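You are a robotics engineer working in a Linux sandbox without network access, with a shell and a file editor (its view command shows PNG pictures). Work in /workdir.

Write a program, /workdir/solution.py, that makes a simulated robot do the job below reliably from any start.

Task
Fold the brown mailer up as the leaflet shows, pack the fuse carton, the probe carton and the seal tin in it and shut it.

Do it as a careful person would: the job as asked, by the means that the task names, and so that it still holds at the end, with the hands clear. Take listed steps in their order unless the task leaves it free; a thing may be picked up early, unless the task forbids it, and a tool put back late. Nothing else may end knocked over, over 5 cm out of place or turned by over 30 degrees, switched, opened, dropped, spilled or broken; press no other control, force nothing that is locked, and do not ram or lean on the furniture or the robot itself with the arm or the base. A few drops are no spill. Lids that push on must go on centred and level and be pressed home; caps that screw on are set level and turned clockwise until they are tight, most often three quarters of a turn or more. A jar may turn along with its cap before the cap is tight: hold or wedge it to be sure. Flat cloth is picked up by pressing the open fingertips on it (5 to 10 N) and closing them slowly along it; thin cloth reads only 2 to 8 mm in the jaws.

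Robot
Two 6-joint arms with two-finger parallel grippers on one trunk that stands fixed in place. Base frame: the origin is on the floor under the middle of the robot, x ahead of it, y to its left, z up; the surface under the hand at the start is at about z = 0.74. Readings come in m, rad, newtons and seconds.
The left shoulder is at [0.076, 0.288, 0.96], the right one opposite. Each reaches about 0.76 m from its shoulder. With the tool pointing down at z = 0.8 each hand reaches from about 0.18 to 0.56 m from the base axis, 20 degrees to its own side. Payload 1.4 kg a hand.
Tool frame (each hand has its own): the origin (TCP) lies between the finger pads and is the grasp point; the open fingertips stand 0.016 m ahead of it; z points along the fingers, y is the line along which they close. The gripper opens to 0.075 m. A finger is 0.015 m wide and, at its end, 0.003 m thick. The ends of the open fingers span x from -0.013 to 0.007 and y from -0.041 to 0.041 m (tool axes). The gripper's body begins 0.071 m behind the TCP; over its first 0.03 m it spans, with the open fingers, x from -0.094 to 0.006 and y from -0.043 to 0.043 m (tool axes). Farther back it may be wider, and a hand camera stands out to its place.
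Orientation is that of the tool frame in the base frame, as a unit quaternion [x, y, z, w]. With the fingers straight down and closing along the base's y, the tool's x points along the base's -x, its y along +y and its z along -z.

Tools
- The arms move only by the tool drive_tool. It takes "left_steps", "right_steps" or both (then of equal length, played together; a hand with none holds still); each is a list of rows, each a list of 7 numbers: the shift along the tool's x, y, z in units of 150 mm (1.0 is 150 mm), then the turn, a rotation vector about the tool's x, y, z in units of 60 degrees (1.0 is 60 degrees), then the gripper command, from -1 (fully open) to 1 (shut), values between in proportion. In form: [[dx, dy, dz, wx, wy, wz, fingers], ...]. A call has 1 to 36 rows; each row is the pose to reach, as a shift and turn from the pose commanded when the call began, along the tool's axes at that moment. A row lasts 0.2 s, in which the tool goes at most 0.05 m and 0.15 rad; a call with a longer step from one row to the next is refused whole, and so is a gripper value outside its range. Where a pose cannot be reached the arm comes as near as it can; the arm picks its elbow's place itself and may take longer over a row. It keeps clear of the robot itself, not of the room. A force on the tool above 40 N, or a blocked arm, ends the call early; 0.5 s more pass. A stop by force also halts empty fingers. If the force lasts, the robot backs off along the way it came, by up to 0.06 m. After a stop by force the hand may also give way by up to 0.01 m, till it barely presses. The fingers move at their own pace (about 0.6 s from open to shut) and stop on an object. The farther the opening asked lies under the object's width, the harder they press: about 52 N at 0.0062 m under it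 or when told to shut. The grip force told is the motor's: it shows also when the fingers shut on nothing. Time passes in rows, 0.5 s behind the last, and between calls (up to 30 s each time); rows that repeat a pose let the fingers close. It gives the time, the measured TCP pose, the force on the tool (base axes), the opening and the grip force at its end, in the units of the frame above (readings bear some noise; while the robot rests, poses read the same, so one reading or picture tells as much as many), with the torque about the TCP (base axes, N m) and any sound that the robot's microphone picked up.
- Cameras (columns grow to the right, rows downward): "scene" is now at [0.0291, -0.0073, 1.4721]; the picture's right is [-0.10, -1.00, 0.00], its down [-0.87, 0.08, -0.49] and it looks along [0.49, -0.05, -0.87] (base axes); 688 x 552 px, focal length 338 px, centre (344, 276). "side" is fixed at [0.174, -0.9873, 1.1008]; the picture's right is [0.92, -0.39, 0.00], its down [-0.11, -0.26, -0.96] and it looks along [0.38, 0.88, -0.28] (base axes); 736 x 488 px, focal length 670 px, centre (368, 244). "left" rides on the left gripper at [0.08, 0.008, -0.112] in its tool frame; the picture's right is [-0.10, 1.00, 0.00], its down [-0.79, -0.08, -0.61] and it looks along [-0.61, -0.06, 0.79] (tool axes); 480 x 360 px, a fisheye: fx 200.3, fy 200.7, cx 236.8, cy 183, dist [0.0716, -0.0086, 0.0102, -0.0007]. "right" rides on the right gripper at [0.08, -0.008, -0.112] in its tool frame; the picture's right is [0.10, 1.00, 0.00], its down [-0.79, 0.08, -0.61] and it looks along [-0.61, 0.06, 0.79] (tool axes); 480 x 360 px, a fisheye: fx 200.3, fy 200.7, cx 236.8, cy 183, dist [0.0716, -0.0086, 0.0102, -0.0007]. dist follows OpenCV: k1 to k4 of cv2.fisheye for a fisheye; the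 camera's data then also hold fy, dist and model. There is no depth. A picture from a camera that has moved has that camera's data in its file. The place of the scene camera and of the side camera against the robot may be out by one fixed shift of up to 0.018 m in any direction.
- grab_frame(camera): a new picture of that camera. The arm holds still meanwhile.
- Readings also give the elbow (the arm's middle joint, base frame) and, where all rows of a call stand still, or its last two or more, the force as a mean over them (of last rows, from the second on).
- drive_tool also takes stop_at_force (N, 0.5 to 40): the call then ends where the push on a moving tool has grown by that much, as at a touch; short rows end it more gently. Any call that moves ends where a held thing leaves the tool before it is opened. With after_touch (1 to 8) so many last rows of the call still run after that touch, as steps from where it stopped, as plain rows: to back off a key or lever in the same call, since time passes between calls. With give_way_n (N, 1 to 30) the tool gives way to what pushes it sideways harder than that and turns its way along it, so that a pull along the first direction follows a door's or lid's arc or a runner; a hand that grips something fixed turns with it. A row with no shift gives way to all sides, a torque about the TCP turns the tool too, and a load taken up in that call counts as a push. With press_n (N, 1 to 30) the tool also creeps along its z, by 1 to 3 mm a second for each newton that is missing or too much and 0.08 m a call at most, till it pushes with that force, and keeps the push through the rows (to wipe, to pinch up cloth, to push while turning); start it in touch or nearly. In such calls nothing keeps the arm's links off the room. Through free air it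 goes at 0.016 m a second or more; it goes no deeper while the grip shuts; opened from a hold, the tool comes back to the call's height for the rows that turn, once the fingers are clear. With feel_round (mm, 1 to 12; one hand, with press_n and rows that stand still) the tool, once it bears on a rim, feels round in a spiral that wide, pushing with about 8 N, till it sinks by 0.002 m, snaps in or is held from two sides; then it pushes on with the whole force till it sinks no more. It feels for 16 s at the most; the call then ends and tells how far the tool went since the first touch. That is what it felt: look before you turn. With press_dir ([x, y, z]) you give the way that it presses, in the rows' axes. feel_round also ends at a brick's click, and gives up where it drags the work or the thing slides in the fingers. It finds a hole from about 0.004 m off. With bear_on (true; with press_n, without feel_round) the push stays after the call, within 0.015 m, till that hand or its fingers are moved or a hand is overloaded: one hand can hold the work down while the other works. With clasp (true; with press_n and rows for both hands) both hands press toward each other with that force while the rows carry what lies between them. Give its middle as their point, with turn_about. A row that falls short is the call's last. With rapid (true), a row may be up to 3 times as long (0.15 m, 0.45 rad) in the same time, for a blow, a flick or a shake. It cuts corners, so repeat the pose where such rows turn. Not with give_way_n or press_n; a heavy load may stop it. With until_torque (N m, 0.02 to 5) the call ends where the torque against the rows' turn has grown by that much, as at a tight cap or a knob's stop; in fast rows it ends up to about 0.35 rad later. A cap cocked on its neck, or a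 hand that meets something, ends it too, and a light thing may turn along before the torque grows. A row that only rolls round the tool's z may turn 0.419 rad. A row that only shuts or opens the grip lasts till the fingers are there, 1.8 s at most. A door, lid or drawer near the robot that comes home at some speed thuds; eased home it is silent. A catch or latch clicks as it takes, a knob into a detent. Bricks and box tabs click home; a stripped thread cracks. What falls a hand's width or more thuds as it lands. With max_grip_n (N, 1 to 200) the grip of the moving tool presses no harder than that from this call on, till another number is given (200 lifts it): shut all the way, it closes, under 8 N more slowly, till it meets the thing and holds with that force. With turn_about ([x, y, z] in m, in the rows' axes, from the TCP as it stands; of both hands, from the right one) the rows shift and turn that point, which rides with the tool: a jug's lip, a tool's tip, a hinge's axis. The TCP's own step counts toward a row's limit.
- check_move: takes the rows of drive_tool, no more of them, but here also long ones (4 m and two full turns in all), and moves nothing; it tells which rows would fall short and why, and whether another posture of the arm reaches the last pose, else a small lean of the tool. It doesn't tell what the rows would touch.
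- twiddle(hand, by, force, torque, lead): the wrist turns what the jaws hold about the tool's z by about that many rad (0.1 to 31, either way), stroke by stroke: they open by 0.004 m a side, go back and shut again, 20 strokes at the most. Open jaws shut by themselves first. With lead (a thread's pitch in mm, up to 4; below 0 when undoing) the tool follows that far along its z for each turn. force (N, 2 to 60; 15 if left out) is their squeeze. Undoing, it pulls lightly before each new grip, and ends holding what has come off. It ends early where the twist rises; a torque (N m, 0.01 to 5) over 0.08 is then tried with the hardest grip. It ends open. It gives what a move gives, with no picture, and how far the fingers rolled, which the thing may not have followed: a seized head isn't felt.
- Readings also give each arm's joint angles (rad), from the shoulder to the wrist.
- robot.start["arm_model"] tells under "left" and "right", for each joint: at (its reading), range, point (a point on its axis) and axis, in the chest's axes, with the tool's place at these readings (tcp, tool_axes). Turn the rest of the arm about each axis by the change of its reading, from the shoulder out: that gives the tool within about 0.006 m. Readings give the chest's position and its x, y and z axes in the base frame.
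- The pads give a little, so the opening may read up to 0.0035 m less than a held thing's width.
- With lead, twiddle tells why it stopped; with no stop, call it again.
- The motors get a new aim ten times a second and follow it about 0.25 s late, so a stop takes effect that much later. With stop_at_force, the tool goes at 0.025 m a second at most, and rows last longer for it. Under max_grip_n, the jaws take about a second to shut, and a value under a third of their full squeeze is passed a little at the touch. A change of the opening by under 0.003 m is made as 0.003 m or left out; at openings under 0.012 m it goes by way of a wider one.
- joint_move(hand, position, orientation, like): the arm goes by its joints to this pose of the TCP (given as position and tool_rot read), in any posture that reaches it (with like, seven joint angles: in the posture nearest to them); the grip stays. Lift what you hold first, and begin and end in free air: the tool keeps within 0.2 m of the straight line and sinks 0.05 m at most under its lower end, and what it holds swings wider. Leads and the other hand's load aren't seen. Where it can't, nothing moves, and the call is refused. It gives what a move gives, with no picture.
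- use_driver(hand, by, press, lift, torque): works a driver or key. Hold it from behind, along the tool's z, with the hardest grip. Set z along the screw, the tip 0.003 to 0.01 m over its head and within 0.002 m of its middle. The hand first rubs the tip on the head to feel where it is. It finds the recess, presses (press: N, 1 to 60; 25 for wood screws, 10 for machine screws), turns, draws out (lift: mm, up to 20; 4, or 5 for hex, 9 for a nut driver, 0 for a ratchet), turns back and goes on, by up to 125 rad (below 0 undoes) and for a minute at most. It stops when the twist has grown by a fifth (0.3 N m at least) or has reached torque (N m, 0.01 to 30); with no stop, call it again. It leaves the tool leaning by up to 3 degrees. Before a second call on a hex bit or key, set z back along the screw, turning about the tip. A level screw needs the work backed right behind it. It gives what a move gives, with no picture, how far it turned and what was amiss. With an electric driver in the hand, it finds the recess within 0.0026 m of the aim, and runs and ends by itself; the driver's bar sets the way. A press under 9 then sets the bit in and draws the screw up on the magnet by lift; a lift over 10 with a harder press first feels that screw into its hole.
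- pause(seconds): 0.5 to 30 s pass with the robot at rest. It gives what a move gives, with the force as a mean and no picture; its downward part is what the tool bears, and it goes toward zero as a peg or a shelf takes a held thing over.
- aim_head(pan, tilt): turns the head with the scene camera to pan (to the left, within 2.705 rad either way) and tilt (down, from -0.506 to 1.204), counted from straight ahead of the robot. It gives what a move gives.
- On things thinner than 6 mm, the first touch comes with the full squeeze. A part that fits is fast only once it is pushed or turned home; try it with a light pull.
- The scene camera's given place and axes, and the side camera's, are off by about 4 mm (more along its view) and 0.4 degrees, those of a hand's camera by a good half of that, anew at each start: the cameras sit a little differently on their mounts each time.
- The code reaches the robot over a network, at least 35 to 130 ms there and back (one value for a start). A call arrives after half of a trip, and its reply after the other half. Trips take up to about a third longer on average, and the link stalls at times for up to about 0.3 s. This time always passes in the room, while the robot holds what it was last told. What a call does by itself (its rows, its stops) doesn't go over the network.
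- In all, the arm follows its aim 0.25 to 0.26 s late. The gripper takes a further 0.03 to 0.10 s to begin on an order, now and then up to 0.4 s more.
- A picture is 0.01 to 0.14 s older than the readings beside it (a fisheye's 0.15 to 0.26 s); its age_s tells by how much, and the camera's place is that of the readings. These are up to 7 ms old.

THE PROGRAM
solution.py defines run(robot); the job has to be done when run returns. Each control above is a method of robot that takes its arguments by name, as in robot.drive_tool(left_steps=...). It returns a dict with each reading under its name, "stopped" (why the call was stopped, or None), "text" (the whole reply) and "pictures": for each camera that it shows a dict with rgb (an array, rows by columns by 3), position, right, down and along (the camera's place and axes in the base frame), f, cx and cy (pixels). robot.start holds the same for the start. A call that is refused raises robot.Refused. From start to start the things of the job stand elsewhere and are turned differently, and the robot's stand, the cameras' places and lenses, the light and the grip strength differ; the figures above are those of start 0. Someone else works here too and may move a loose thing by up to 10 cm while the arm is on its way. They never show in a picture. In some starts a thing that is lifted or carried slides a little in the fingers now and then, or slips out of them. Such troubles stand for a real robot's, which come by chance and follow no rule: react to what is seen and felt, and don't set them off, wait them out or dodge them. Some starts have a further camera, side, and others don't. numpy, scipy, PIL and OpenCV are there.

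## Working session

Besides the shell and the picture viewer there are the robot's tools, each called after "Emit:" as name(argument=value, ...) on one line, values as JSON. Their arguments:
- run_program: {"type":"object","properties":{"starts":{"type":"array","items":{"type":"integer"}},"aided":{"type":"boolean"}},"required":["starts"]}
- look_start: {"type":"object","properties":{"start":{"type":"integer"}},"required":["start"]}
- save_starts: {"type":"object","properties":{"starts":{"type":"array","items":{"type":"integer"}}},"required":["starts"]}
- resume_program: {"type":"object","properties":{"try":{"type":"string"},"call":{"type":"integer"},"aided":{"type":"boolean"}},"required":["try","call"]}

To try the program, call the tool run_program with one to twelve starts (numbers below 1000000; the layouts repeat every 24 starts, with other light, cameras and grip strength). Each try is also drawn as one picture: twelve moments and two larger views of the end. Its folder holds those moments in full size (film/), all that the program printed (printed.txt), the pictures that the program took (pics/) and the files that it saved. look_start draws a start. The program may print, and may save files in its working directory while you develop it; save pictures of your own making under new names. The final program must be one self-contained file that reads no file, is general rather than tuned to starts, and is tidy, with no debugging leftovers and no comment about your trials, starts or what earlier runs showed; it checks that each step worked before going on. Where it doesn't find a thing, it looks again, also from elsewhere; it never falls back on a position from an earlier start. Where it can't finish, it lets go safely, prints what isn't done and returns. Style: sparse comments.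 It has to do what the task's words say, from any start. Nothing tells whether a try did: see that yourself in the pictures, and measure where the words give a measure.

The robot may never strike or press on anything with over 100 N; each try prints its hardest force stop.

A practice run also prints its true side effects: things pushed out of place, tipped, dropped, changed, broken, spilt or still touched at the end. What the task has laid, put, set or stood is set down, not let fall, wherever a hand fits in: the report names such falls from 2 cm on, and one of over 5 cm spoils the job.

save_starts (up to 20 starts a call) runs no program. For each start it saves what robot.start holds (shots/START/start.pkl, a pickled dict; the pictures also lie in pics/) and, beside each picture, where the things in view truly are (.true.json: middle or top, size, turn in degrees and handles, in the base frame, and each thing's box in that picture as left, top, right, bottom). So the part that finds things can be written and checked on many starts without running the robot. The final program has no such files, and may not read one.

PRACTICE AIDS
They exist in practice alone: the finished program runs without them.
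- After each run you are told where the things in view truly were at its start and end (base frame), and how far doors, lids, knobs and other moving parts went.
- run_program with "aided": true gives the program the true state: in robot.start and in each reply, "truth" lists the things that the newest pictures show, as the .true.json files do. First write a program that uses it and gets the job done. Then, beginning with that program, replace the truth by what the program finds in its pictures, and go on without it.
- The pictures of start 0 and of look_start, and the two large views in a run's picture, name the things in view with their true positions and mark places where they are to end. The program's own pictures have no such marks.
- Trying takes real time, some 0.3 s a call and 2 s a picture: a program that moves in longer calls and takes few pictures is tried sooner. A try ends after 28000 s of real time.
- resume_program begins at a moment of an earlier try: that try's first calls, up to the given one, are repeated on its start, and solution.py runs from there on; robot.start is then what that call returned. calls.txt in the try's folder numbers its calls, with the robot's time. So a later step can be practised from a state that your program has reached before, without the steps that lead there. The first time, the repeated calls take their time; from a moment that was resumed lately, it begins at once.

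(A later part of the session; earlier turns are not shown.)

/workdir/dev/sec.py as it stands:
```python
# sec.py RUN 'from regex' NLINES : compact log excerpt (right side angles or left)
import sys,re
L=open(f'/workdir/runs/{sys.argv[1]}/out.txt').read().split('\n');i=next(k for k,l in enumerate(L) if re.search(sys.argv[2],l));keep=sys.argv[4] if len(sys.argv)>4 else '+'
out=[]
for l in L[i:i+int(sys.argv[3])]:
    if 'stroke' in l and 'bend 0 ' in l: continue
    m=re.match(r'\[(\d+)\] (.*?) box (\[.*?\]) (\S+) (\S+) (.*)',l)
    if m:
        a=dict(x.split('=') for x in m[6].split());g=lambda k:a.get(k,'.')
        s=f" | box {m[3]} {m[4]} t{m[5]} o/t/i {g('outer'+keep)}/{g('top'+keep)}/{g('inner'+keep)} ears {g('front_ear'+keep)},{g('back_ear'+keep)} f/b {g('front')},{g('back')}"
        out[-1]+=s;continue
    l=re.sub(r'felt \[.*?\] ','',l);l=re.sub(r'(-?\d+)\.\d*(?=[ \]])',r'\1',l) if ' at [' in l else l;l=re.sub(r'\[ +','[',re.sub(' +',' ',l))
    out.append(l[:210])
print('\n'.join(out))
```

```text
truly, at the start (base frame, m): brown mailer middle [0.391, 0.224, 0.741], turned -150.0 degrees; fuse carton middle [0.268, 0.389, 0.748], turned -55.0 degrees; brown mailer inside top [0.393, 0.22, 0.743], turned -150.0 degrees; probe carton middle [0.345, 0.532, 0.75], turned 27.0 degrees; seal tin middle [0.313, -0.204, 0.748], turned -101.0 degrees; brown mailer right back ear middle [0.333, 0.08, 0.741], turned to 0.0 degrees (shut 90.0, open 0.0); brown mailer right inner wall middle [0.213, 0.119, 0.741], turned to 0.0 degrees (shut 90.0, open 0.0); brown mailer right wall top middle [0.245, 0.138, 0.741], turned to 0.0 degrees (shut 90.0, open 0.0); brown mailer right lid wing middle [0.39, 0.003, 0.741], turned to 0.0 degrees (shut 90.0, open 0.0); brown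 mailer right outer wall middle [0.277, 0.157, 0.741], turned to 0.0 degrees (shut 90.0, open 0.0); brown mailer right front ear middle [0.238, 0.243, 0.741], turned to -0.0 degrees (shut 90.0, open 0.0); brown mailer front wall middle [0.343, 0.306, 0.741], turned to 0.0 degrees (shut 90.0, open 0.0); brown mailer back wall middle [0.44, 0.141, 0.741], turned to -0.0 degrees (shut 90.0, open 0.0); brown mailer lid middle [0.487, 0.06, 0.741], turned to -0.0 degrees (shut 90.0, open 0.0); brown mailer left front ear middle [0.449, 0.367, 0.741], turned to -0.0 degrees (shut 90.0, open 0.0); brown mailer tuck flap middle [0.533, -0.018, 0.741], turned to -0.0 degrees (shut 90.0, open 0.0)
truly, at the end (base frame, m): brown mailer middle [0.456, -0.019, 0.742], turned -68.0 degrees; fuse carton middle [0.347, 0.429, 0.748], turned 26.0 degrees; brown mailer inside top [0.459, -0.018, 0.743], turned -68.0 degrees; probe carton middle [0.345, 0.532, 0.75], turned 27.0 degrees; seal tin middle [0.354, -0.405, 0.748], turned 179.0 degrees
truly, parts that move: brown mailer right back ear turns from 90 (shut) to 0 (open) degrees: 0 at the start, -8.3 to 138.5 on the way, 80.6 at the end; brown mailer right inner wall turns from 90 (shut) to 0 (open) degrees: 0 at the start, 0 to 119.8 on the way, 65.9 at the end; brown mailer right wall top turns from 90 (shut) to 0 (open) degrees: 0 at the start, -0.2 to 62.8 on the way, 21.1 at the end; brown mailer right lid wing turns from 90 (shut) to 0 (open) degrees: 0 at the start, -1.3 to 4.4 on the way, 0.9 at the end; brown mailer right outer wall turns from 90 (shut) to 0 (open) degrees: 0 at the start, 0 to 90.5 on the way, 50.8 at the end; brown mailer right front ear turns from 90 (shut) to 0 (open) degrees: -0 at the start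, -7 to 138.8 on the way, 80.7 at the end; brown mailer front wall turns from 90 (shut) to 0 (open) degrees: 0 at the start, 0 to 138.3 on the way, 82.5 at the end; brown mailer back wall turns from 90 (shut) to 0 (open) degrees: -0 at the start, -0 to 138.9 on the way, 75.8 at the end

start 7: the program ran to its end; ended at 1078 s after 547 calls; force stops 1, the hardest at 40 N; side effects: none; picture: runs/055_start7/film.png
truly, at the start (base frame, m): brown mailer middle [0.367, 0.039, 0.741], turned 37.0 degrees; fuse carton middle [0.343, 0.433, 0.748], turned -144.0 degrees; brown mailer inside top [0.365, 0.042, 0.743], turned 37.0 degrees; probe carton middle [0.42, 0.349, 0.75], turned 92.0 degrees; seal tin middle [0.328, -0.216, 0.748], turned 68.0 degrees; brown mailer right lid wing middle [0.344, 0.259, 0.741], turned to 0.0 degrees (shut 90.0, open 0.0); brown mailer left outer wall middle [0.261, -0.04, 0.741], turned to 0.0 degrees (shut 90.0, open 0.0); brown mailer left back ear middle [0.213, 0.041, 0.741], turned to 0.0 degrees (shut 90.0, open 0.0); brown mailer left wall top middle [0.231, -0.062, 0.741], turned to 0.0 degrees (shut 90.0, open 0.0); brown mailer lid middle [0.254, 0.191, 0.741], turned to -0.0 degrees (shut 90.0, open 0.0); brown mailer tuck flap middle [0.2, 0.263, 0.741], turned to -0.0 degrees (shut 90.0, open 0.0); brown mailer left inner wall middle [0.202, -0.084, 0.741], turned to 0.0 degrees (shut 90.0, open 0.0); brown mailer back wall middle [0.31, 0.116, 0.741], turned to -0.0 degrees (shut 90.0, open 0.0); brown mailer right back ear middle [0.409, 0.188, 0.741], turned to 0.0 degrees (shut 90.0, open 0.0); brown mailer left front ear middle [0.325, -0.11, 0.741], turned to -0.0 degrees (shut 90.0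, open 0.0); brown mailer front wall middle [0.424, -0.037, 0.741], turned to 0.0 degrees (shut 90.0, open 0.0)
truly, at the end (base frame, m): brown mailer middle [0.443, 0.01, 0.741], turned -108.0 degrees; fuse carton middle [0.335, 0.478, 0.748], turned -146.0 degrees; brown mailer inside top [0.446, 0.008, 0.743], turned -108.0 degrees; probe carton middle [0.458, 0.461, 0.75], turned -18.0 degrees; seal tin middle [0.339, -0.416, 0.748], turned 4.0 degrees
truly, parts that move: brown mailer right lid wing turns from 90 (shut) to 0 (open) degrees: 0 at the start, -4.1 to 0 on the way, -1.3 at the end; brown mailer left outer wall turns from 90 (shut) to 0 (open) degrees: 0 at the start, 0 to 2.2 on the way, 0 at the end; brown mailer left back ear turns from 90 (shut) to 0 (open) degrees: 0 at the start, -1.2 to 140.8 on the way, 81 at the end; brown mailer left wall top turns from 90 (shut) to 0 (open) degrees: 0 at the start, -0.1 to 1 on the way, 0.8 at the end; brown mailer lid turns from 90 (shut) to 0 (open) degrees: -0 at the start, -1.2 to 12.6 on the way, -0.3 at the end; brown mailer tuck flap turns from 90 (shut) to 0 (open) degrees: -0 at the start, -0 to 49.4 on the way, 20.5 at the end; brown mailer left inner wall turns from 90 (shut) to 0 (open) degrees: 0 at the start, 0 to 0.9 on the way, 0.9 at the end; brown mailer back wall turns from 90 (shut) to 0 (open) degrees: -0 at the start, -0 to 137.8 on the way, 73.7 at the end

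start 11: the program ran to its end; ended at 898 s after 484 calls; force stops 0; side effects: spares box right side is still touched; spares box right inner is still touched; picture: runs/055_start11/film.png
truly, at the start (base frame, m): brown mailer middle [0.398, -0.08, 0.741], turned -75.0 degrees; fuse carton middle [0.554, 0.248, 0.748], turned 60.0 degrees; brown mailer inside top [0.402, -0.079, 0.743], turned -75.0 degrees; probe carton middle [0.395, 0.305, 0.75], turned -78.0 degrees; seal tin middle [0.338, -0.312, 0.748], turned -7.0 degrees; brown mailer front wall middle [0.306, -0.105, 0.741], turned to 0.0 degrees (shut 90.0, open 0.0); brown mailer right front ear middle [0.34, -0.223, 0.741], turned to -0.0 degrees (shut 90.0, open 0.0); brown mailer left inner wall middle [0.343, 0.12, 0.741], turned to 0.0 degrees (shut 90.0, open 0.0); brown mailer left wall top middle [0.353, 0.084, 0.741], turned to 0.0 degrees (shut 90.0, open 0.0); brown mailer right outer wall middle [0.433, -0.207, 0.741], turned to 0.0 degrees (shut 90.0, open 0.0); brown mailer left front ear middle [0.275, 0.013, 0.741], turned to -0.0 degrees (shut 90.0, open 0.0); brown mailer left outer wall middle [0.363, 0.048, 0.741], turned to 0.0 degrees (shut 90.0, open 0.0); brown mailer right wall top middle [0.443, -0.243, 0.741], turned to 0.0 degrees (shut 90.0, open 0.0); brown mailer back wall middle [0.49, -0.054, 0.741], turned to -0.0 degrees (shut 90.0, open 0.0); brown mailer right inner wall middle [0.453, -0.279, 0.741], turned to 0.0 degrees (shut 90.0, open 0.0); brown mailer left back ear middle [0.456, 0.064, 0.741], turned to 0.0 degrees (shut 90.0, open 0.0)
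truly, at the end (base frame, m): brown mailer middle [0.207, -0.448, 0.905], turned -112.0 degrees; fuse carton middle [0.324, 0.488, 0.748], turned 35.0 degrees; brown mailer inside top [0.21, -0.45, 0.905], turned -112.0 degrees; probe carton middle [0.323, 0.389, 0.75], turned -162.0 degrees; seal tin middle [0.334, -0.401, 0.748], turned -29.0 degrees; brown mailer right back ear middle [0.23, -0.531, 0.974], turned to 88.9 degrees (shut 90.0, open 0.0); brown mailer right wall top middle [0.223, -0.498, 1.014], turned to 54.7 degrees (shut 90.0, open 0.0); brown mailer right outer wall middle [0.199, -0.511, 0.99], turned to 87.3 degrees (shut 90.0, open 0.0); brown mailer right inner wall middle [0.218, -0.484, 0.984], turned to 78.6 degrees (shut 90.0, open 0.0); brown mailer right front ear middle [0.175, -0.484, 1.003], turned to 89.1 degrees (shut 90.0, open 0.0); brown mailer right lid wing middle [0.314, -0.542, 1.03], turned to -0.1 degrees (shut 90.0, open 0.0); brown mailer back wall middle [0.276, -0.478, 0.903], turned to 80.1 degrees (shut 90.0, open 0.0); brown mailer front wall middle [0.183, -0.398, 0.953], turned to 83.9 degrees (shut 90.0, open 0.0); brown mailer lid middle [0.347, -0.459, 0.96], turned to -0.7 degrees (shut 90.0, open 0.0); brown mailer tuck flap middle [0.409, -0.435, 1.02], turned to 19.6 degrees (shut 90.0, open 0.0); brown mailer left back ear middle [0.29, -0.387, 0.853], turned to 74.7 degrees (shut 90.0, open 0.0)
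truly, parts that move: brown mailer front wall turns from 90 (shut) to 0 (open) degrees: 0 at the start, 0 to 137.9 on the way, 83.9 at the end; brown mailer right front ear turns from 90 (shut) to 0 (open) degrees: -0 at the start, -3.5 to 137.9 on the way, 89.1 at the end; brown mailer left inner wall turns from 90 (shut) to 0 (open) degrees: 0 at the start, 0 to 0.1 on the way, 0 at the end; brown mailer left wall top turns from 90 (shut) to 0 (open) degrees: 0 at the start, -0.1 to 0 on the way, -0 at the end; brown mailer right outer wall turns from 90 (shut) to 0 (open) degrees: 0 at the start, 0 to 90.7 on the way, 87.3 at the end; brown mailer left front ear turns from 90 (shut) to 0 (open) degrees: -0 at the start, -6.1 to 130.6 on the way, 75.7 at the end; brown mailer left outer wall turns from 90 (shut) to 0 (open) degrees: 0 at the start, 0 to 1.9 on the way, 1.9 at the end; brown mailer right wall top turns from 90 (shut) to 0 (open) degrees: 0 at the start, 0 to 69.6 on the way, 54.7 at the end

start 12: the program ran to its end; ended at 1075 s after 573 calls; force stops 0; side effects: none; picture: runs/055_start12/film.png
truly, at the start (base frame, m): brown mailer middle [0.514, -0.094, 0.741], turned 140.0 degrees; fuse carton middle [0.332, 0.157, 0.748], turned -5.0 degrees; brown mailer inside top [0.511, -0.097, 0.743], turned 140.0 degrees; probe carton middle [0.373, 0.347, 0.75], turned -31.0 degrees; seal tin middle [0.367, -0.457, 0.748], turned -140.0 degrees; brown mailer right lid wing middle [0.306, -0.168, 0.741], turned to 0.0 degrees (shut 90.0, open 0.0); brown mailer lid middle [0.392, -0.24, 0.741], turned to -0.0 degrees (shut 90.0, open 0.0); brown mailer right inner wall middle [0.355, 0.038, 0.741], turned to 0.0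 degrees (shut 90.0, open 0.0); brown mailer right back ear middle [0.359, -0.088, 0.741], turned to 0.0 degrees (shut 90.0, open 0.0); brown mailer back wall middle [0.452, -0.168, 0.741], turned to -0.0 degrees (shut 90.0, open 0.0); brown mailer right wall top middle [0.383, 0.014, 0.741], turned to 0.0 degrees (shut 90.0, open 0.0); brown mailer tuck flap middle [0.335, -0.309, 0.741], turned to -0.0 degrees (shut 90.0, open 0.0); brown mailer right outer wall middle [0.412, -0.01, 0.741], turned to 0.0 degrees (shut 90.0, open 0.0); brown mailer right front ear middle [0.48, 0.056, 0.741], turned to -0.0 degrees (shut 90.0, open 0.0); brown mailer left lid wing middle [0.478, -0.312, 0.741], turned to 0.0 degrees (shut 90.0, open 0.0); brown mailer left back ear middle [0.547, -0.245, 0.741], turned to 0.0 degrees (shut 90.0, open 0.0)
truly, at the end (base frame, m): brown mailer middle [0.463, -0.027, 0.741], turned -66.0 degrees; fuse carton middle [0.316, 0.441, 0.748], turned 32.0 degrees; brown mailer inside top [0.467, -0.026, 0.743], turned -66.0 degrees; probe carton middle [0.381, 0.366, 0.75], turned 13.0 degrees; seal tin middle [0.367, -0.457, 0.748], turned -140.0 degrees
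truly, parts that move: brown mailer right lid wing turns from 90 (shut) to 0 (open) degrees: 0 at the start, -4.1 to 0 on the way, -1.3 at the end; brown mailer lid turns from 90 (shut) to 0 (open) degrees: -0 at the start, -1.2 to 13.2 on the way, -0.4 at the end; brown mailer right inner wall turns from 90 (shut) to 0 (open) degrees: 0 at the start, -0.1 to 114.9 on the way, 68.6 at the end; brown mailer right back ear turns from 90 (shut) to 0 (open) degrees: 0 at the start, -1.2 to 144 on the way, 84.9 at the end; brown mailer back wall turns from 90 (shut) to 0 (open) degrees: -0 at the start, -0 to 138.3 on the way, 79.8 at the end; brown mailer right wall top turns from 90 (shut) to 0 (open) degrees: 0 at the start, -4.9 to 69.6 on the way, 16.1 at the end; brown mailer tuck flap turns from 90 (shut) to 0 (open) degrees: -0 at the start, -0 to 44.2 on the way, 17.4 at the end; brown mailer right outer wall turns from 90 (shut) to 0 (open) degrees: 0 at the start, 0 to 90.4 on the way, 51.3 at the end

start 19: the program ran to its end; ended at 825 s after 432 calls; force stops 0; side effects: spares box is still touched; spares box right inner is still touched; picture: runs/055_start19/film.png
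truly, at the start (base frame, m): brown mailer middle [0.278, 0.003, 0.741], turned -75.0 degrees; fuse carton middle [0.453, 0.321, 0.748], turned -14.0 degrees; brown mailer inside top [0.282, 0.004, 0.743], turned -75.0 degrees; probe carton middle [0.348, 0.258, 0.75], turned -158.0 degrees; seal tin middle [0.326, -0.331, 0.748], turned 102.0 degrees; brown mailer front wall middle [0.186, -0.021, 0.741], turned to 0.0 degrees (shut 90.0, open 0.0); brown mailer right outer wall middle [0.312, -0.125, 0.741], turned to 0.0 degrees (shut 90.0, open 0.0); brown mailer right front ear middle [0.218, -0.139, 0.741], turned to -0.0 degrees (shut 90.0, open 0.0); brown mailer right wall top middle [0.321, -0.161, 0.741], turned to 0.0 degrees (shut 90.0, open 0.0); brown mailer back wall middle [0.371, 0.028, 0.741], turned to -0.0 degrees (shut 90.0, open 0.0); brown mailer right back ear middle [0.4, -0.091, 0.741], turned to 0.0 degrees (shut 90.0, open 0.0); brown mailer right inner wall middle [0.33, -0.196, 0.741], turned to 0.0 degrees (shut 90.0, open 0.0); brown mailer left outer wall middle [0.245, 0.132, 0.741], turned to 0.0 degrees (shut 90.0, open 0.0); brown mailer left wall top middle [0.235, 0.168, 0.741], turned to 0.0 degrees (shut 90.0, open 0.0); brown mailer left front ear middle [0.156, 0.098, 0.741], turned to -0.0 degrees (shut 90.0, open 0.0); brown mailer left back ear middle [0.338, 0.146, 0.741], turned to 0.0 degrees (shut 90.0, open 0.0)
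truly, at the end (base frame, m): brown mailer middle [0.194, -0.423, 0.835], turned -112.0 degrees; fuse carton middle [0.336, 0.482, 0.748], turned 34.0 degrees; brown mailer inside top [0.198, -0.425, 0.835], turned -112.0 degrees; probe carton middle [0.329, 0.382, 0.75], turned -162.0 degrees; seal tin middle [0.333, -0.409, 0.748], turned 41.0 degrees; brown mailer right inner wall middle [0.213, -0.524, 0.954], turned to 22.1 degrees (shut 90.0, open 0.0); brown mailer right wall top middle [0.19, -0.529, 0.927], turned to 7.1 degrees (shut 90.0, open 0.0); brown mailer right front ear middle [0.152, -0.489, 0.915], turned to 84.8 degrees (shut 90.0, open 0.0); brown mailer right outer wall middle [0.174, -0.519, 0.895], turned to 69.6 degrees (shut 90.0, open 0.0); brown mailer right lid wing middle [0.303, -0.569, 0.91], turned to -1.2 degrees (shut 90.0, open 0.0); brown mailer right back ear middle [0.217, -0.531, 0.873], turned to 82.7 degrees (shut 90.0, open 0.0); brown mailer lid middle [0.343, -0.469, 0.876], turned to -1.1 degrees (shut 90.0, open 0.0); brown mailer front wall middle [0.165, -0.39, 0.896], turned to 80.7 degrees (shut 90.0, open 0.0); brown mailer back wall middle [0.266, -0.456, 0.823], turned to 69.1 degrees (shut 90.0, open 0.0); brown mailer tuck flap middle [0.411, -0.477, 0.933], turned to 19.0 degrees (shut 90.0, open 0.0); brown mailer left front ear middle [0.222, -0.314, 0.855], turned to 77.8 degrees (shut 90.0, open 0.0)
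truly, parts that move: brown mailer front wall turns from 90 (shut) to 0 (open) degrees: 0 at the start, 0 to 137 on the way, 80.7 at the end; brown mailer right outer wall turns from 90 (shut) to 0 (open) degrees: 0 at the start, 0 to 90.5 on the way, 69.6 at the end; brown mailer right front ear turns from 90 (shut) to 0 (open) degrees: -0 at the start, -1.5 to 142.4 on the way, 84.8 at the end; brown mailer right wall top turns from 90 (shut) to 0 (open) degrees: 0 at the start, 0 to 15.2 on the way, 7.1 at the end; brown mailer back wall turns from 90 (shut) to 0 (open) degrees: -0 at the start, -0 to 137.7 on the way, 69.1 at the end; brown mailer right back ear turns from 90 (shut) to 0 (open) degrees: 0 at the start, -5.8 to 141.6 on the way, 82.7 at the end; brown mailer right inner wall turns from 90 (shut) to 0 (open) degrees: 0 at the start, 0 to 35.6 on the way, 22.1 at the end; brown mailer left outer wall turns from 90 (shut) to 0 (open) degrees: 0 at the start, 0 to 0.7 on the way, 0.4 at the end
```

```bash
cd /workdir; for s in 13 15 23 4 16 20 9 18 7 11 12 19; do echo "-- $s: $(grep -h '^== FAILED' runs/055_start$s/out.txt | cut -c1-120)"; grep -h "^Trying" runs/055_start$s/out.txt | cut -c1-110 | uniq -c; done; python3 dev/sec.py 055_start20 'DONE 8' 48 | cut -c1-220
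```

```text
-- 13: == FAILED making room Failed('could not set the seal tin aside')
      1 Trying to set the seal tin aside: the seal tin is not in the jaws.
      1 Trying to set the seal tin aside: the right hand is off its place.
      1 Trying to set the seal tin aside: the right arm finds no free way.
      1 Trying to set the seal tin aside: the right hand is off its place.
      1 Trying to set the seal tin aside: the right arm finds no free way.
-- 15: == FAILED the right side Failed('could not roll the right side in')
      1 Trying to roll the right side in: the wall's top crease did not give.
      2 Trying to roll the right side in: the right hand is off its place.
-- 23: == FAILED the right side Failed('could not roll the right side in')
      1 Trying to move the mailer: a place is out of the right arm's reach.
      4 Trying to roll the right side in: the wall's top crease did not give.
-- 4: == FAILED the right side Failed('could not roll the right side in')
      1 Trying to set the seal tin aside: the seal tin is not in the jaws.
      1 Trying to roll the right side in: the wall is not in the jaws.
      1 Trying to roll the right side in: the right hand is off its place.
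      8 Trying to move the mailer: no place on the card suits the fingers.
      1 Trying to roll the right side in: could not move the mailer.
      1 Trying to roll the right side in: the left hand is off its place.
-- 16: == FAILED the right side Failed('the mailer does not look as it should')
      2 Trying to roll the right side in: the wall's top crease did not give.
-- 20: == FAILED the right side Failed('could not roll the right side in')
      4 Trying to roll the right side in: the wall's top crease did not give.
-- 9: == FAILED the right side Failed('could not roll the right side in')
      1 Trying to roll the right side in: the wall's top crease did not give.
      2 Trying to roll the right side in: the right hand is off its place.
-- 18: == FAILED the right side Failed('could not roll the right side in')
      1 Trying to roll the right side in: the wall's top crease did not give.
      2 Trying to roll the right side in: the right hand is off its place.
      7 Trying to move the mailer: no place on the card suits the fingers.
      1 Trying to roll the right side in: could not move the mailer.
-- 7: == FAILED the right side Failed('could not roll the right side in')
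      2 Trying to roll the right side in: the wall's top crease did not give.
      1 Trying to roll the right side in: the right hand is off its place.
      7 Trying to move the mailer: no place on the card suits the fingers.
      1 Trying to roll the right side in: could not move the mailer.
-- 11: == FAILED the right side Failed('the mailer does not look as it should')
      2 Trying to roll the right side in: the wall's top crease did not give.
      1 Trying to roll the right side in: the right hand is off its place.
-- 12: == FAILED the right side Failed('could not roll the right side in')
      1 Trying to roll the right side in: the right hand is off its place.
      3 Trying to move the mailer: no place on the card suits the fingers.
      1 Trying to roll the right side in: could not move the mailer.
      1 Trying to roll the right side in: the right arm finds no free way.
-- 19: == FAILED the right side Failed('the mailer does not look as it should')
      2 Trying to roll the right side in: the wall's top crease did not give.
== DONE 8 the left ears real 782
[318] fit m=0.71 s=1.00 n=338 [439.1 4.3 740. ] -89.8 | true [443, 4, 741] -90.0 
[325] pry in r at [237 -4 0] off [1 -4 0 ] push [-4 0 -3] w 46.2 | box [443, 4, 741] -90.0 t0 o/t/i ././. ears 83,82 f/b 75,74
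[327] pry up r at [193 -9 53] off [-14 -5 -4 ] push [-0 0 -2] w 45.9 | box [443, 4, 741] -90.0 t0 o/t/i ././10 ears 83,82 f/b 75,74
[331] -- start the right side
[333] fit m=1.00 s=1.00 n=365 [439.2 3.9 740. ] -89.9 | true [443, 4, 741] -90.0 inner+=9~1(10) outer+=1~0(0)
[336] under r at [223 -1 2] off [0 -1 -1] push [0 -0 0 ] w 37.0 | box [443, 4, 741] -90.0 t0 o/t/i ./1/11 ears 83,82 f/b 75,74
[338] creased r at [72 -2 117] off [-1 -2 0] push [-1 0 -1] w 37.0 | box [443, 4, 741] -90.0 t0 o/t/i 91/8/21 ears 91,91 f/b 75,74
[342] -- lift the right side
[344] fit m=1.00 s=1.00 n=438 [439.1 3.7 740. ] -89.9 | true [443, 4, 741] -90.0 outer+=49~0(48) inner+=15~1(13)
[349] fit m=0.99 s=1.00 n=337 [439.6 5.1 740. ] -90.1 | true [443, 4, 741] -90.0 
[352] ears held l at [-106 1 58] off [-3 3 0] push [1 -0 -18] w 22.1 | box [443, 4, 742] -90.0 t0 o/t/i ./3/13 ears .,. f/b 91,92
[355] fit m=0.96 s=1.00 n=262 [439.8 3.3 740. ] -90.2 | true [443, 4, 742] -90.0 front=90~1(91) back=92~0(92)
[358] top loaded r at [95 -13 77] off [10 -5 -9] push [-8 1 -6] w 0.0 | box [443, 4, 741] -90.0 t0 o/t/i 90/13/16 ears 90,90 f/b .,.
[360] top broken r at [87 16 76] off [9 24 16] push [-5 0 -12] w 0.0 | box [457, 16, 741] -82.0 t0 o/t/i 90/7/14 ears 90,90 f/b .,.
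Trying to roll the right side in: the wall's top crease did not give.
[366] -- roll the right side in
[367] fit m=1.00 s=1.00 n=219 [451.5 17.2 740. ] -82.7 | true [455, 16, 741] -83.0 front=78~4(nan) back=80~0(nan) outer+=46~1(nan) inner+=-20~2(nan)
[370] fit m=0.97 s=1.00 n=343 [451.3 17.1 740. ] -82.8 | true [455, 16, 741] -83.0 
[373] ears held l at [-102 -7 67 ] off [0 -7 7] push [3 2 -21] w 27.7 | box [458, 16, 741] -84.0 t0 o/t/i ././. ears 88,. f/b 92,78
[376] fit m=0.98 s=1.00 n=322 [454.9 15.7 740. ] -83.5 | true [458, 16, 741] -84.0 front=92~0(92) back=78~0(78)
[379] fit m=0.98 s=1.00 n=375 [454.8 15.2 740. ] -83.6 | true [458, 15, 741] -84.0 front=83~0(83) back=78~0(78)
[382] fit m=0.98 s=1.00 n=346 [454.7 15.9 740. ] -83.6 | true [458, 15, 741] -84.0 
[385] ears held l at [-104 3 60] off [-1 4 1] push [0 -1 -19] w 27.4 | box [459, 15, 741] -84.0 t0 o/t/i ././. ears .,88 f/b 90,92
[388] fit m=0.97 s=1.00 n=287 [455.2 14.9 740. ] -83.9 | true [459, 15, 741] -84.0 front=90~0(90) back=92~0(92)
 stroke right room 13 bend 33 [(162, 59, -90), (150, 52, -90), (119, 37, -90)]
[391] top loaded r at [94 -12 77] off [13 -4 -6] push [-7 1 -6] w 0.0 | box [458, 15, 741] -84.0 t0 o/t/i 90/6/14 ears 90,90 f/b .,.
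[393] top broken r at [99 -11 75] off [23 -3 6] push [-7 5 -17] w 0.0 | box [458, 15, 741] -84.0 t0 o/t/i 90/6/14 ears 90,90 f/b .,.
Trying to roll the right side in: the wall's top crease did not give.
[399] -- roll the right side in
[400] fit m=0.99 s=0.99 n=219 [455.1 16.7 740. ] -83.7 | true [459, 16, 741] -84.0 front=78~4(nan) back=80~0(nan) outer+=48~1(nan) inner+=-24~2(nan)
[403] fit m=0.98 s=1.00 n=345 [455. 16.4 740. ] -83.7 | true [459, 16, 741] -84.0 
[406] ears held l at [-102 -8 66] off [0 -7 6] push [3 2 -20] w 28.0 | box [462, 15, 741] -84.0 t0 o/t/i ././. ears 88,. f/b 92,78
[409] fit m=0.98 s=1.00 n=324 [458.7 14.9 740. ] -84.4 | true [462, 15, 741] -84.0 front=92~0(92) back=78~0(78)
[412] fit m=0.98 s=1.00 n=378 [459.6 14. 740. ] -84.7 | true [463, 14, 741] -85.0 front=81~1(83) back=78~0(78)
```

```bash
cd /workdir; wc -l dev/src/*.py; cat dev/src/h_fold.py
```

```text
   180 dev/src/a_geom.py
   110 dev/src/b_card.py
   130 dev/src/c_body.py
   207 dev/src/d_vision.py
   181 dev/src/e_find.py
   315 dev/src/e_motion.py
    61 dev/src/f_eyes.py
   295 dev/src/g_bench.py
   303 dev/src/h_fold.py
   111 dev/src/j_close.py
   211 dev/src/k_pack.py
   384 dev/src/z_job.py
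  2488 total


LIMIT = 140.0
PALM_EDGE = (3, 0, -58)


def finger(place, R, inward, width, toward, force=(0, 0, 0)):
    """The aim that puts the inner edge of the open gripper's outer fingertip at a place."""
    corner = -2.5 + 8.5 * np.tanh(6 * R[:, 0] @ toward)
    return aim_at(place, R, width, (corner, -np.sign(R[:, 1] @ inward) * width / 2, 16), force)


def rolled(m):
    return {name + SIDE[m]: 90.0 for name in ("outer", "top", "inner", "front_ear", "back_ear")}


class Folder(Bench):
    """The ways of holding, lifting and folding the card.

    A stance gives the hand's heading, its lean from the vertical and the side of its camera, in the mailer's
    frame; mirror is -1 where the mailer's left and right are to be swapped."""

    def axes(self, mirror, *stances):
        def way(angle):
            return self.box.dir(mirror * cosd(angle), sind(angle))

        return [pointing(way(heading), lean, way(camera)) for heading, lean, camera in stances]

    def hold(self, arm, x, y, keys, force, *shapes):
        """Presses the card onto the bench at a place, clear of the shapes that the mailer is to take."""
        place = self.box.at(x, y, 2 * HALF)
        if arm.engaged and np.linalg.norm(arm.spot() - place) < 12:
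            return
        self.park(self.rig.other(arm))
        self.free(arm)
        aim, = self.stroke(arm, [(lambda R: fingertip(place, R, -EZ), self.around(arm, *shapes))], keys, want=0)
        self.approach(arm, aim, 30 * unit(EZ - aim.T[:3, 2]))
        self.bear(arm, aim, aim.but(force=-force * EZ))

    def bear(self, arm, *way, speed=40, still=1):
        """Goes through aims and presses as they say, or as hard as the arm will."""
        for share in (1, 0.85, 0.7):
            if self.move(arm, *[aim.but(force=share * aim.force) for aim in way], speed=speed, still=still):
                return
            way = way[-1:]
        raise Failed(f"the {arm.name} hand cannot hold the card down")

    def brace(self, arm, push):
        """Lets the other hand, if it holds the card down, lean against a push that this one is to make."""
        holder = self.rig.other(arm)
        if holder.aim.force[2] < -5:
            self.bear(holder, holder.aim.but(force=holder.aim.force * EZ - 0.4 * push * (1, 1, 0)))

    def pry(self, arm, panel, edge, angles, push, keys):
        """Lifts a lying panel by friction: a fingertip bears on its edge and takes it up until its creases give."""
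        flat = self.box
        inward = -flat.dir(*PANELS[panel][2])
        stations = []
        for t in np.linspace(0, 1, 7) ** 1.3:
            box = flat.but({k: flat.angles[k] + t * (a - flat.angles[k]) for k, a in angles.items()})
            F = box.frames()[panel]
            force = push * min(1, 1.75 - 1.25 * t) * (-F[:3, :3] @ vec(*PANELS[panel][2], 0) + 0.25 * min(1, 2.5 * t) * F[:3, 2])
            stations.append((partial(finger, apply(F, (*edge, 0.5)), inward=inward, width=45, toward=-EZ, force=force),
                             self.around(arm, box, touched=[name for k in angles for name in offspring(k)])))
        way = self.stroke(arm, stations, keys, freedom=(0, 0.5, 0))
        first = way[0].but(force=-3 * EZ)
        self.approach(arm, first.shifted(-7 * inward), 25 * EZ)
        self.move(arm, first.shifted(-7 * inward), speed=20)
        self.brace(arm, push * inward)
        self.move(arm, first.shifted(4 * inward), first.shifted(4 * inward).but(force=4.5 * inward - 3 * EZ), speed=20)
        self.note("pry in", arm)
        miss = arm.spot() - first.spot()
        if miss @ inward < 9:
            way = [aim.shifted(miss) for aim in way]
            self.move(arm, way[0].but(force=way[0].force - 2 * EZ), *way[1:], speed=40)
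            self.note("pry up", arm)
        off = arm.aim.but(force=(0, 0, 0))
        self.move(arm, off, off.shifted(-12 * unit(arm.aim.force) + 4 * EZ), speed=50)
        self.brace(arm, np.zeros(3))
        self.withdraw(arm, 10 * EZ - 40 * inward)
        self.box = flat.but({k: max(flat.angles[k], 0.5 * (a - 18)) for k, a in angles.items()})

    def resistance(self, box, crease, panel, spot):
        """The push on a panel that keeps its crease folded as in box."""
        point, axis = crease_line(crease)
        frames = box.frames()
        normal, F = frames[panel][:3, 2], frames[crease]
        lever = cross(apply(frames[panel], (*spot, 0)) - apply(F, point), normal) @ (F[:3, :3] @ axis)
        strain = np.clip((box.angles[crease] - self.box.angles[crease]) / 28, 0, 1)
        return strain * (0.45 + 0.011 * box.angles[crease]) * crease_length(crease) / max(lever, 40) * normal

    def sweep_way(self, arm, crease, panel, spot, angles, keys, bent=None):
        """Aims for the shut fingertips that push a panel round its crease through the given angles."""
        stations = []
        for a in angles:
            box = self.box.but({crease: a} | (bent or {}))
            F, force = box.frames()[panel], self.resistance(box, crease, panel, spot)
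            stations.append((partial(fingertip, apply(F, (*spot, 0)), toward=F[:3, 2], force=force),
                             self.around(arm, box, touched=offspring(crease))))
        return self.stroke(arm, stations, keys)

    def crease(self, arm, crease, panel, spot, keys, dwell, end=LIMIT, bent=None, drag=0.0):
        """Folds a panel as far as it goes and keeps it there, so that it springs back to about upright."""
        angles = np.linspace(self.box.angles[crease] - 6, end, 12)
        way = self.sweep_way(arm, crease, panel, spot, angles, keys, bent)
        way = [aim.but(force=aim.force - drag * np.linalg.norm(aim.force) * EZ) for aim in way]
        out = unit(way[0].spot() - way[1].spot()) - way[0].T[:3, 2]
        self.approach(arm, way[0], 22 * unit(out * (1, 1, 0) + max(out[2], 0) * EZ))
        self.fold_along(arm, way, angles, crease, dwell)

    def fold_along(self, arm, way, angles, crease, dwell):
        if np.linalg.norm(way[-1].force) > 4:
            self.brace(arm, way[-4].force)
        self.move(arm, *way, way[-1].but(force=1.2 * way[-1].force), speed=60)
        self.note("creased", arm)
        for seconds in np.diff(np.r_[np.arange(0, dwell, 30), dwell]):
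            self.rig.take(self.robot.pause(seconds=float(seconds)))
        rest = 0.6 * angles[-1] - 8 + 0.9 * np.sqrt(dwell)
        back = [aim.but(force=aim.force * max(a - rest, 0) / (angles[-1] - rest))
                for aim, a in zip(way, angles) if a > rest - 22]
        self.move(arm, *back[::-1], speed=80)
        self.box = self.box.but({crease: rest})
        self.withdraw(arm)

    def get_under(self, arm, crease, panel, spot, angles, keys, bent=None):
        """Slips the open gripper's outer finger under a raised edge; gives the aims that take it round a crease."""
        inward, stations = -self.box.dir(*PANELS[panel][2]), []
        for a in angles:
            share = min(1, (a - angles[0]) / 25)
            box = self.box.but({crease: a} | {k: self.box.angles[k] * (1 - share) + b * share for k, b in (bent or {}).items()})
            F = box.frames()[panel]
            place, force = apply(F, (*spot, 0 if stations else -10)), self.resistance(box, crease, panel, spot)
            place[2] = max(place[2], BENCH + 4)
            stations.append((partial(finger, place, inward=inward, width=36, toward=F[:3, 2] - EZ, force=force),
                             self.around(arm, box, touched=offspring(crease))))
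        way = self.stroke(arm, stations, keys, freedom=(0.5, 0.5, 0.5))
        outside = way[0].shifted(-26 * inward + 2 * EZ)
        self.approach(arm, outside, 25 * EZ - 10 * inward)
        self.move(arm, outside, way[0], speed=30)
        self.note("under", arm)
        return way

    def leaning(self, m, inward, rearward):
        """Axes for a hand at a side wall, its fingers tilted toward the middle and toward the lid."""
        return axes(self.box.dir(-m * np.tan(np.radians(inward)), np.tan(np.radians(rearward)), -1), self.box.dir(0, -1))

    def side_shape(self, arm, m, rise, first, second):
        """The inner wall's frame with a side folded so, and the things around the hand then."""
        outer, top, inner, *ears = rolled(m)
        box = self.box.but({outer: rise, top: first, inner: second} | {k: max(rise, self.box.angles[k]) for k in ears})
        return box.frames()[inner], self.around(arm, box, touched=rolled(m))

    def break_top(self, arm, m):
        """Pushes a raised side close above its top crease, so that this one gives before the inner wall's does."""
        up, first, second = (self.box.angles[k] for k in list(rolled(m))[:3])
        course = [(rise, first + 2 * t, second + 2 * t, t) for rise, t in zip(np.linspace(up - 12, 88, 5), np.linspace(0, 2.5, 5))]
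        course += [(90, fold, second + 12, 7.5) for fold in np.linspace(first + 22, 100, 4)]
        stations = []
        for *shape, push in course:
            F, things = self.side_shape(arm, m, *shape)
            force = push * (F[:3, 2] if sum(shape) < 170 else self.box.dir(-0.15 * m, 0, -1.1))
            stations.append((partial(fingertip, apply(F, (m * (INNER_X + 16), -8, 0)), toward=F[:3, 2], force=force), things))
        way = self.stroke(arm, stations, [self.leaning(m, *tilts) for tilts in ((58, 28), (48, 33), (20, 33))])
        self.approach(arm, way[0], self.box.dir(m * 25, 0, 5))
        self.move(arm, *way[:6], speed=40, still=3)
        self.note("top loaded", arm)
        self.move(arm, *way[6:], speed=40, still=8)
        self.note("top broken", arm)
        gave, off = arm.spot()[2] < way[-1].spot()[2] + 2, way[-1].but(force=(0, 0, 0))
        self.move(arm, off, off.shifted(self.box.dir(m * 25, 0, 35)), off.shifted(self.box.dir(m * 75, 0, 60)))
        self.box, arm.engaged = self.box.but(dict(zip(rolled(m), (49, 53 if gave else 38, second + 2)))), False
        if not gave:
            raise Failed("the wall's top crease did not give")

    def roll_way(self, arm, m):
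        """Aims with which the inner finger rolls a side's inner wall over the ears while the outer one backs the wall."""
        up, first, second = (self.box.angles[k] for k in list(rolled(m))[:3])
        course = [(up - 9, first - 3, second - 3)] + [(up + t * (88 - up), first + 20 * t, second + 12 * t) for t in np.linspace(0, 1, 4)]
        for fold in np.linspace(first + second + 32, 180, 7)[1:]:
            top = np.interp(fold, (first + second + 32, 160, 180), (first + 20, 90, 64))
            course.append((90, top, fold - top))

        def straddle(place, backing, force, R):
            across = R[:, 1] * np.sign(R[:, 1] @ self.box.dir(m, 0))
            width = np.clip(((backing - place) @ across).max(), 0, OPEN)
            return finger(place, R, self.box.dir(m, 0), width, -EZ, force)

        stations, keys = [], []
        for rise, top, inner in course:
            (F, things), turn = self.side_shape(arm, m, rise, top, inner), rise + top + inner
            place = apply(F, (m * (INNER_X + np.interp(turn, (195, 270), (50, 42))), -8, 0))
            wall, clear = self.box.but({"outer" + SIDE[m]: rise}), np.interp(turn, (150, 180, 240), (90, 16, 0))
            backing = [wall.on("outer" + SIDE[m], m * (FLOOR_X + h), -8, -clear) for h in (min(place[2] - BENCH, WALL), WALL + 1)]
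            force = np.interp(rise - up, (0, 30), (0, 1)) * np.interp(turn, (115, 200), (1.5, 3)) * F[:3, 2]
            stations.append((partial(straddle, place, np.array(backing), force if turn < 180 else force * EZ), things))
            keys.append(self.leaning(m, np.interp(turn, (55, 143, 210, 270), (53, 27, 3, -5)), 34))
        return self.stroke(arm, stations, keys[::5], freedom=(0.3, 0.5, 0.2))

    def roll_in(self, arm, m):
        """Rolls a side's inner wall over the ears; tells whether the jaws have ended astride the wall."""
        way = self.roll_way(arm, m)
        self.approach(arm, way[0], 25 * unit(way[0].spot() - way[1].spot() + 5 * EZ))
        for part, tag in ((way[:5], "half"), (way[5:9], "more"), (way[9:], "rolled")):
            done = self.move(arm, *part, speed=40, still=2)
            self.note(tag, arm)
            if not done:
                return False
        return True

    def astride(self, arm, wall, width, force=0.0, lift=0.0):
        """The aim for jaws astride the front wall (0) or a rolled side (1 or -1), with the palm on its top."""
        if wall:
            place, heading = (wall * (100.5 - np.clip(width, 10, 18) / 2), -22), (0, 1)
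        else:
            place, heading = (-arm.side * 55, -FLOOR_Y), (arm.side, 0)
        way = self.box.dir(*heading)
        return aim_at(self.box.at(*place, WALL + 4 + lift), pointing(way, 38, -way), width, PALM_EDGE, -force * EZ)

    def hold_wall(self, arm, wall, goal=None):
        """Takes a wall in the jaws, slides the mailer to a pose if one is given, and presses it on the bench."""
        above = self.astride(arm, wall, 36.0)
        self.approach(arm, above, 55 * EZ - 30 * above.T[:3, 2])
        self.arrive(arm, self.astride(arm, wall, 0.0, 0, 3), still=5, max_grip_n=25, within=16)
        if goal is not None:
            way = []
            for T in swing(self.box.T, goal):
                self.box = self.box.but(T=T)
                way.append(self.astride(arm, wall, 0.0, 0, 3))
            self.move(arm, *way, speed=70)
        self.move(arm, self.astride(arm, wall, 0.0, 13), speed=30, still=2)

    def seat(self, arm, m):
        """With the jaws astride a rolled side, squeezes it and presses its top with the palm till the tabs drop in."""
        clicks = self.rig.clicks
        self.move(arm, arm.aim.but(width=max(arm.aim.width, 27.0)), speed=30, still=2)
        self.arrive(arm, self.astride(arm, m, 27.0, 0, 10), self.astride(arm, m, 27.0), speed=30, within=16)
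        self.note("astride", arm)
        for press in (4, 12, 20):
            self.arrive(arm, self.astride(arm, m, 20.0, press), self.astride(arm, m, 0.0, press), speed=30, still=5, max_grip_n=200)
            self.note("shut", arm)
            if not 5 < arm.width < 14:
                raise Failed("the wall is not in the jaws")
            self.move(arm, self.astride(arm, m, 0.0, 26), speed=30, still=3)
            self.note("pressed", arm)
            self.move(arm, self.astride(arm, m, 0.0, 6), speed=30, still=3)
            self.note("eased", arm)
            if self.rig.clicks >= clicks + 2:
                break
        self.free(arm)

    def ear_way(self, m, force):
        """Aims with which a finger lies across each ear of one side and draws them down and together."""
        def across(box, out):
            edge = np.interp(out, (0, 36, 58), (128, 125.5, 113))
            a, b = (box.on(wall + "_ear" + SIDE[m], m * (EAR_X + out), s * edge, HALF) for wall, s in (("front", -1), ("back", 1)))
            return (a + b) / 2, (b - a) @ box.dir(0, 1) - 7

        out = next((out for out in range(36, 48) if across(self.box, out)[1] < OPEN), 48)
        R, way = self.axes(-m, (0, 66, 180))[0], []
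        for t in np.linspace(0, 1, 4):
            walls = {wall: self.box.angles[wall] * (1 - t) + (112 - 0.37 * out) * t for wall in ("front", "back")}
            place, width = across(self.box.but(walls), out)
            way.append(aim_at(place, R, min(width, OPEN), (6, 0, 0), -(0.7 + 0.3 * t) * force * EZ))
        return way

    def hold_ears(self, arm, m):
        """Rights the front and back walls by their ears on one side, and keeps them so."""
        for force in (16, 18):
            if arm.engaged:
                self.withdraw(arm, 35 * EZ)
                self.box = self.box.but({"front": 75, "back": 80})
                self.look("scene", arm.name, loose={"front": 8, "back": 8})
            way = self.ear_way(m, force)
            self.approach(arm, way[0], 30 * EZ)
            self.arrive(arm, way[0].but(force=-4 * EZ), speed=20)
            self.bear(arm, *way, speed=8, still=3)
            self.note("ears held", arm)
            self.box = self.box.but({"front": 87, "back": 87})
            angles = self.look("scene", arm.name, loose={"front": 5, "back": 5}).angles
            if min(angles["front"], angles["back"]) > 87:
                break

    def grip(self, arm, force):
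        self.rig.move({arm: [arm.aim.but(width=0.0)]}, speed=50, still=6, max_grip_n=force)

    def let_go(self, arm, width):
        self.rig.move({arm: [arm.aim.but(width=width)]}, speed=50, still=2, max_grip_n=200)

    def lead_by_tuck(self, arm, goal):
        """Takes the upright tuck flap in the jaws and slides the mailer to a pose by it."""
        m = arm.side
        hand = pose((-m * 62, 292, HALF), axes(vec(m * sind(57), -cosd(57), 0), vec(-m * cosd(57), -sind(57), 0)))
        boxes = [self.box.but(T=T) for T in swing(self.box.T, goal)]
        way = [Aim(box.frames()["tuck"] @ hand, 0.0) for box in boxes]
        self.approach(arm, way[0].but(width=50.0), -55 * way[0].T[:3, 2])
        self.grip(arm, 20)
        self.move(arm, *way[1:], speed=90)
        self.box = boxes[-1]
        self.let_go(arm, 50.0)
        self.withdraw(arm, -55 * arm.aim.T[:3, 2])

    def note(self, *words):
        pass
```

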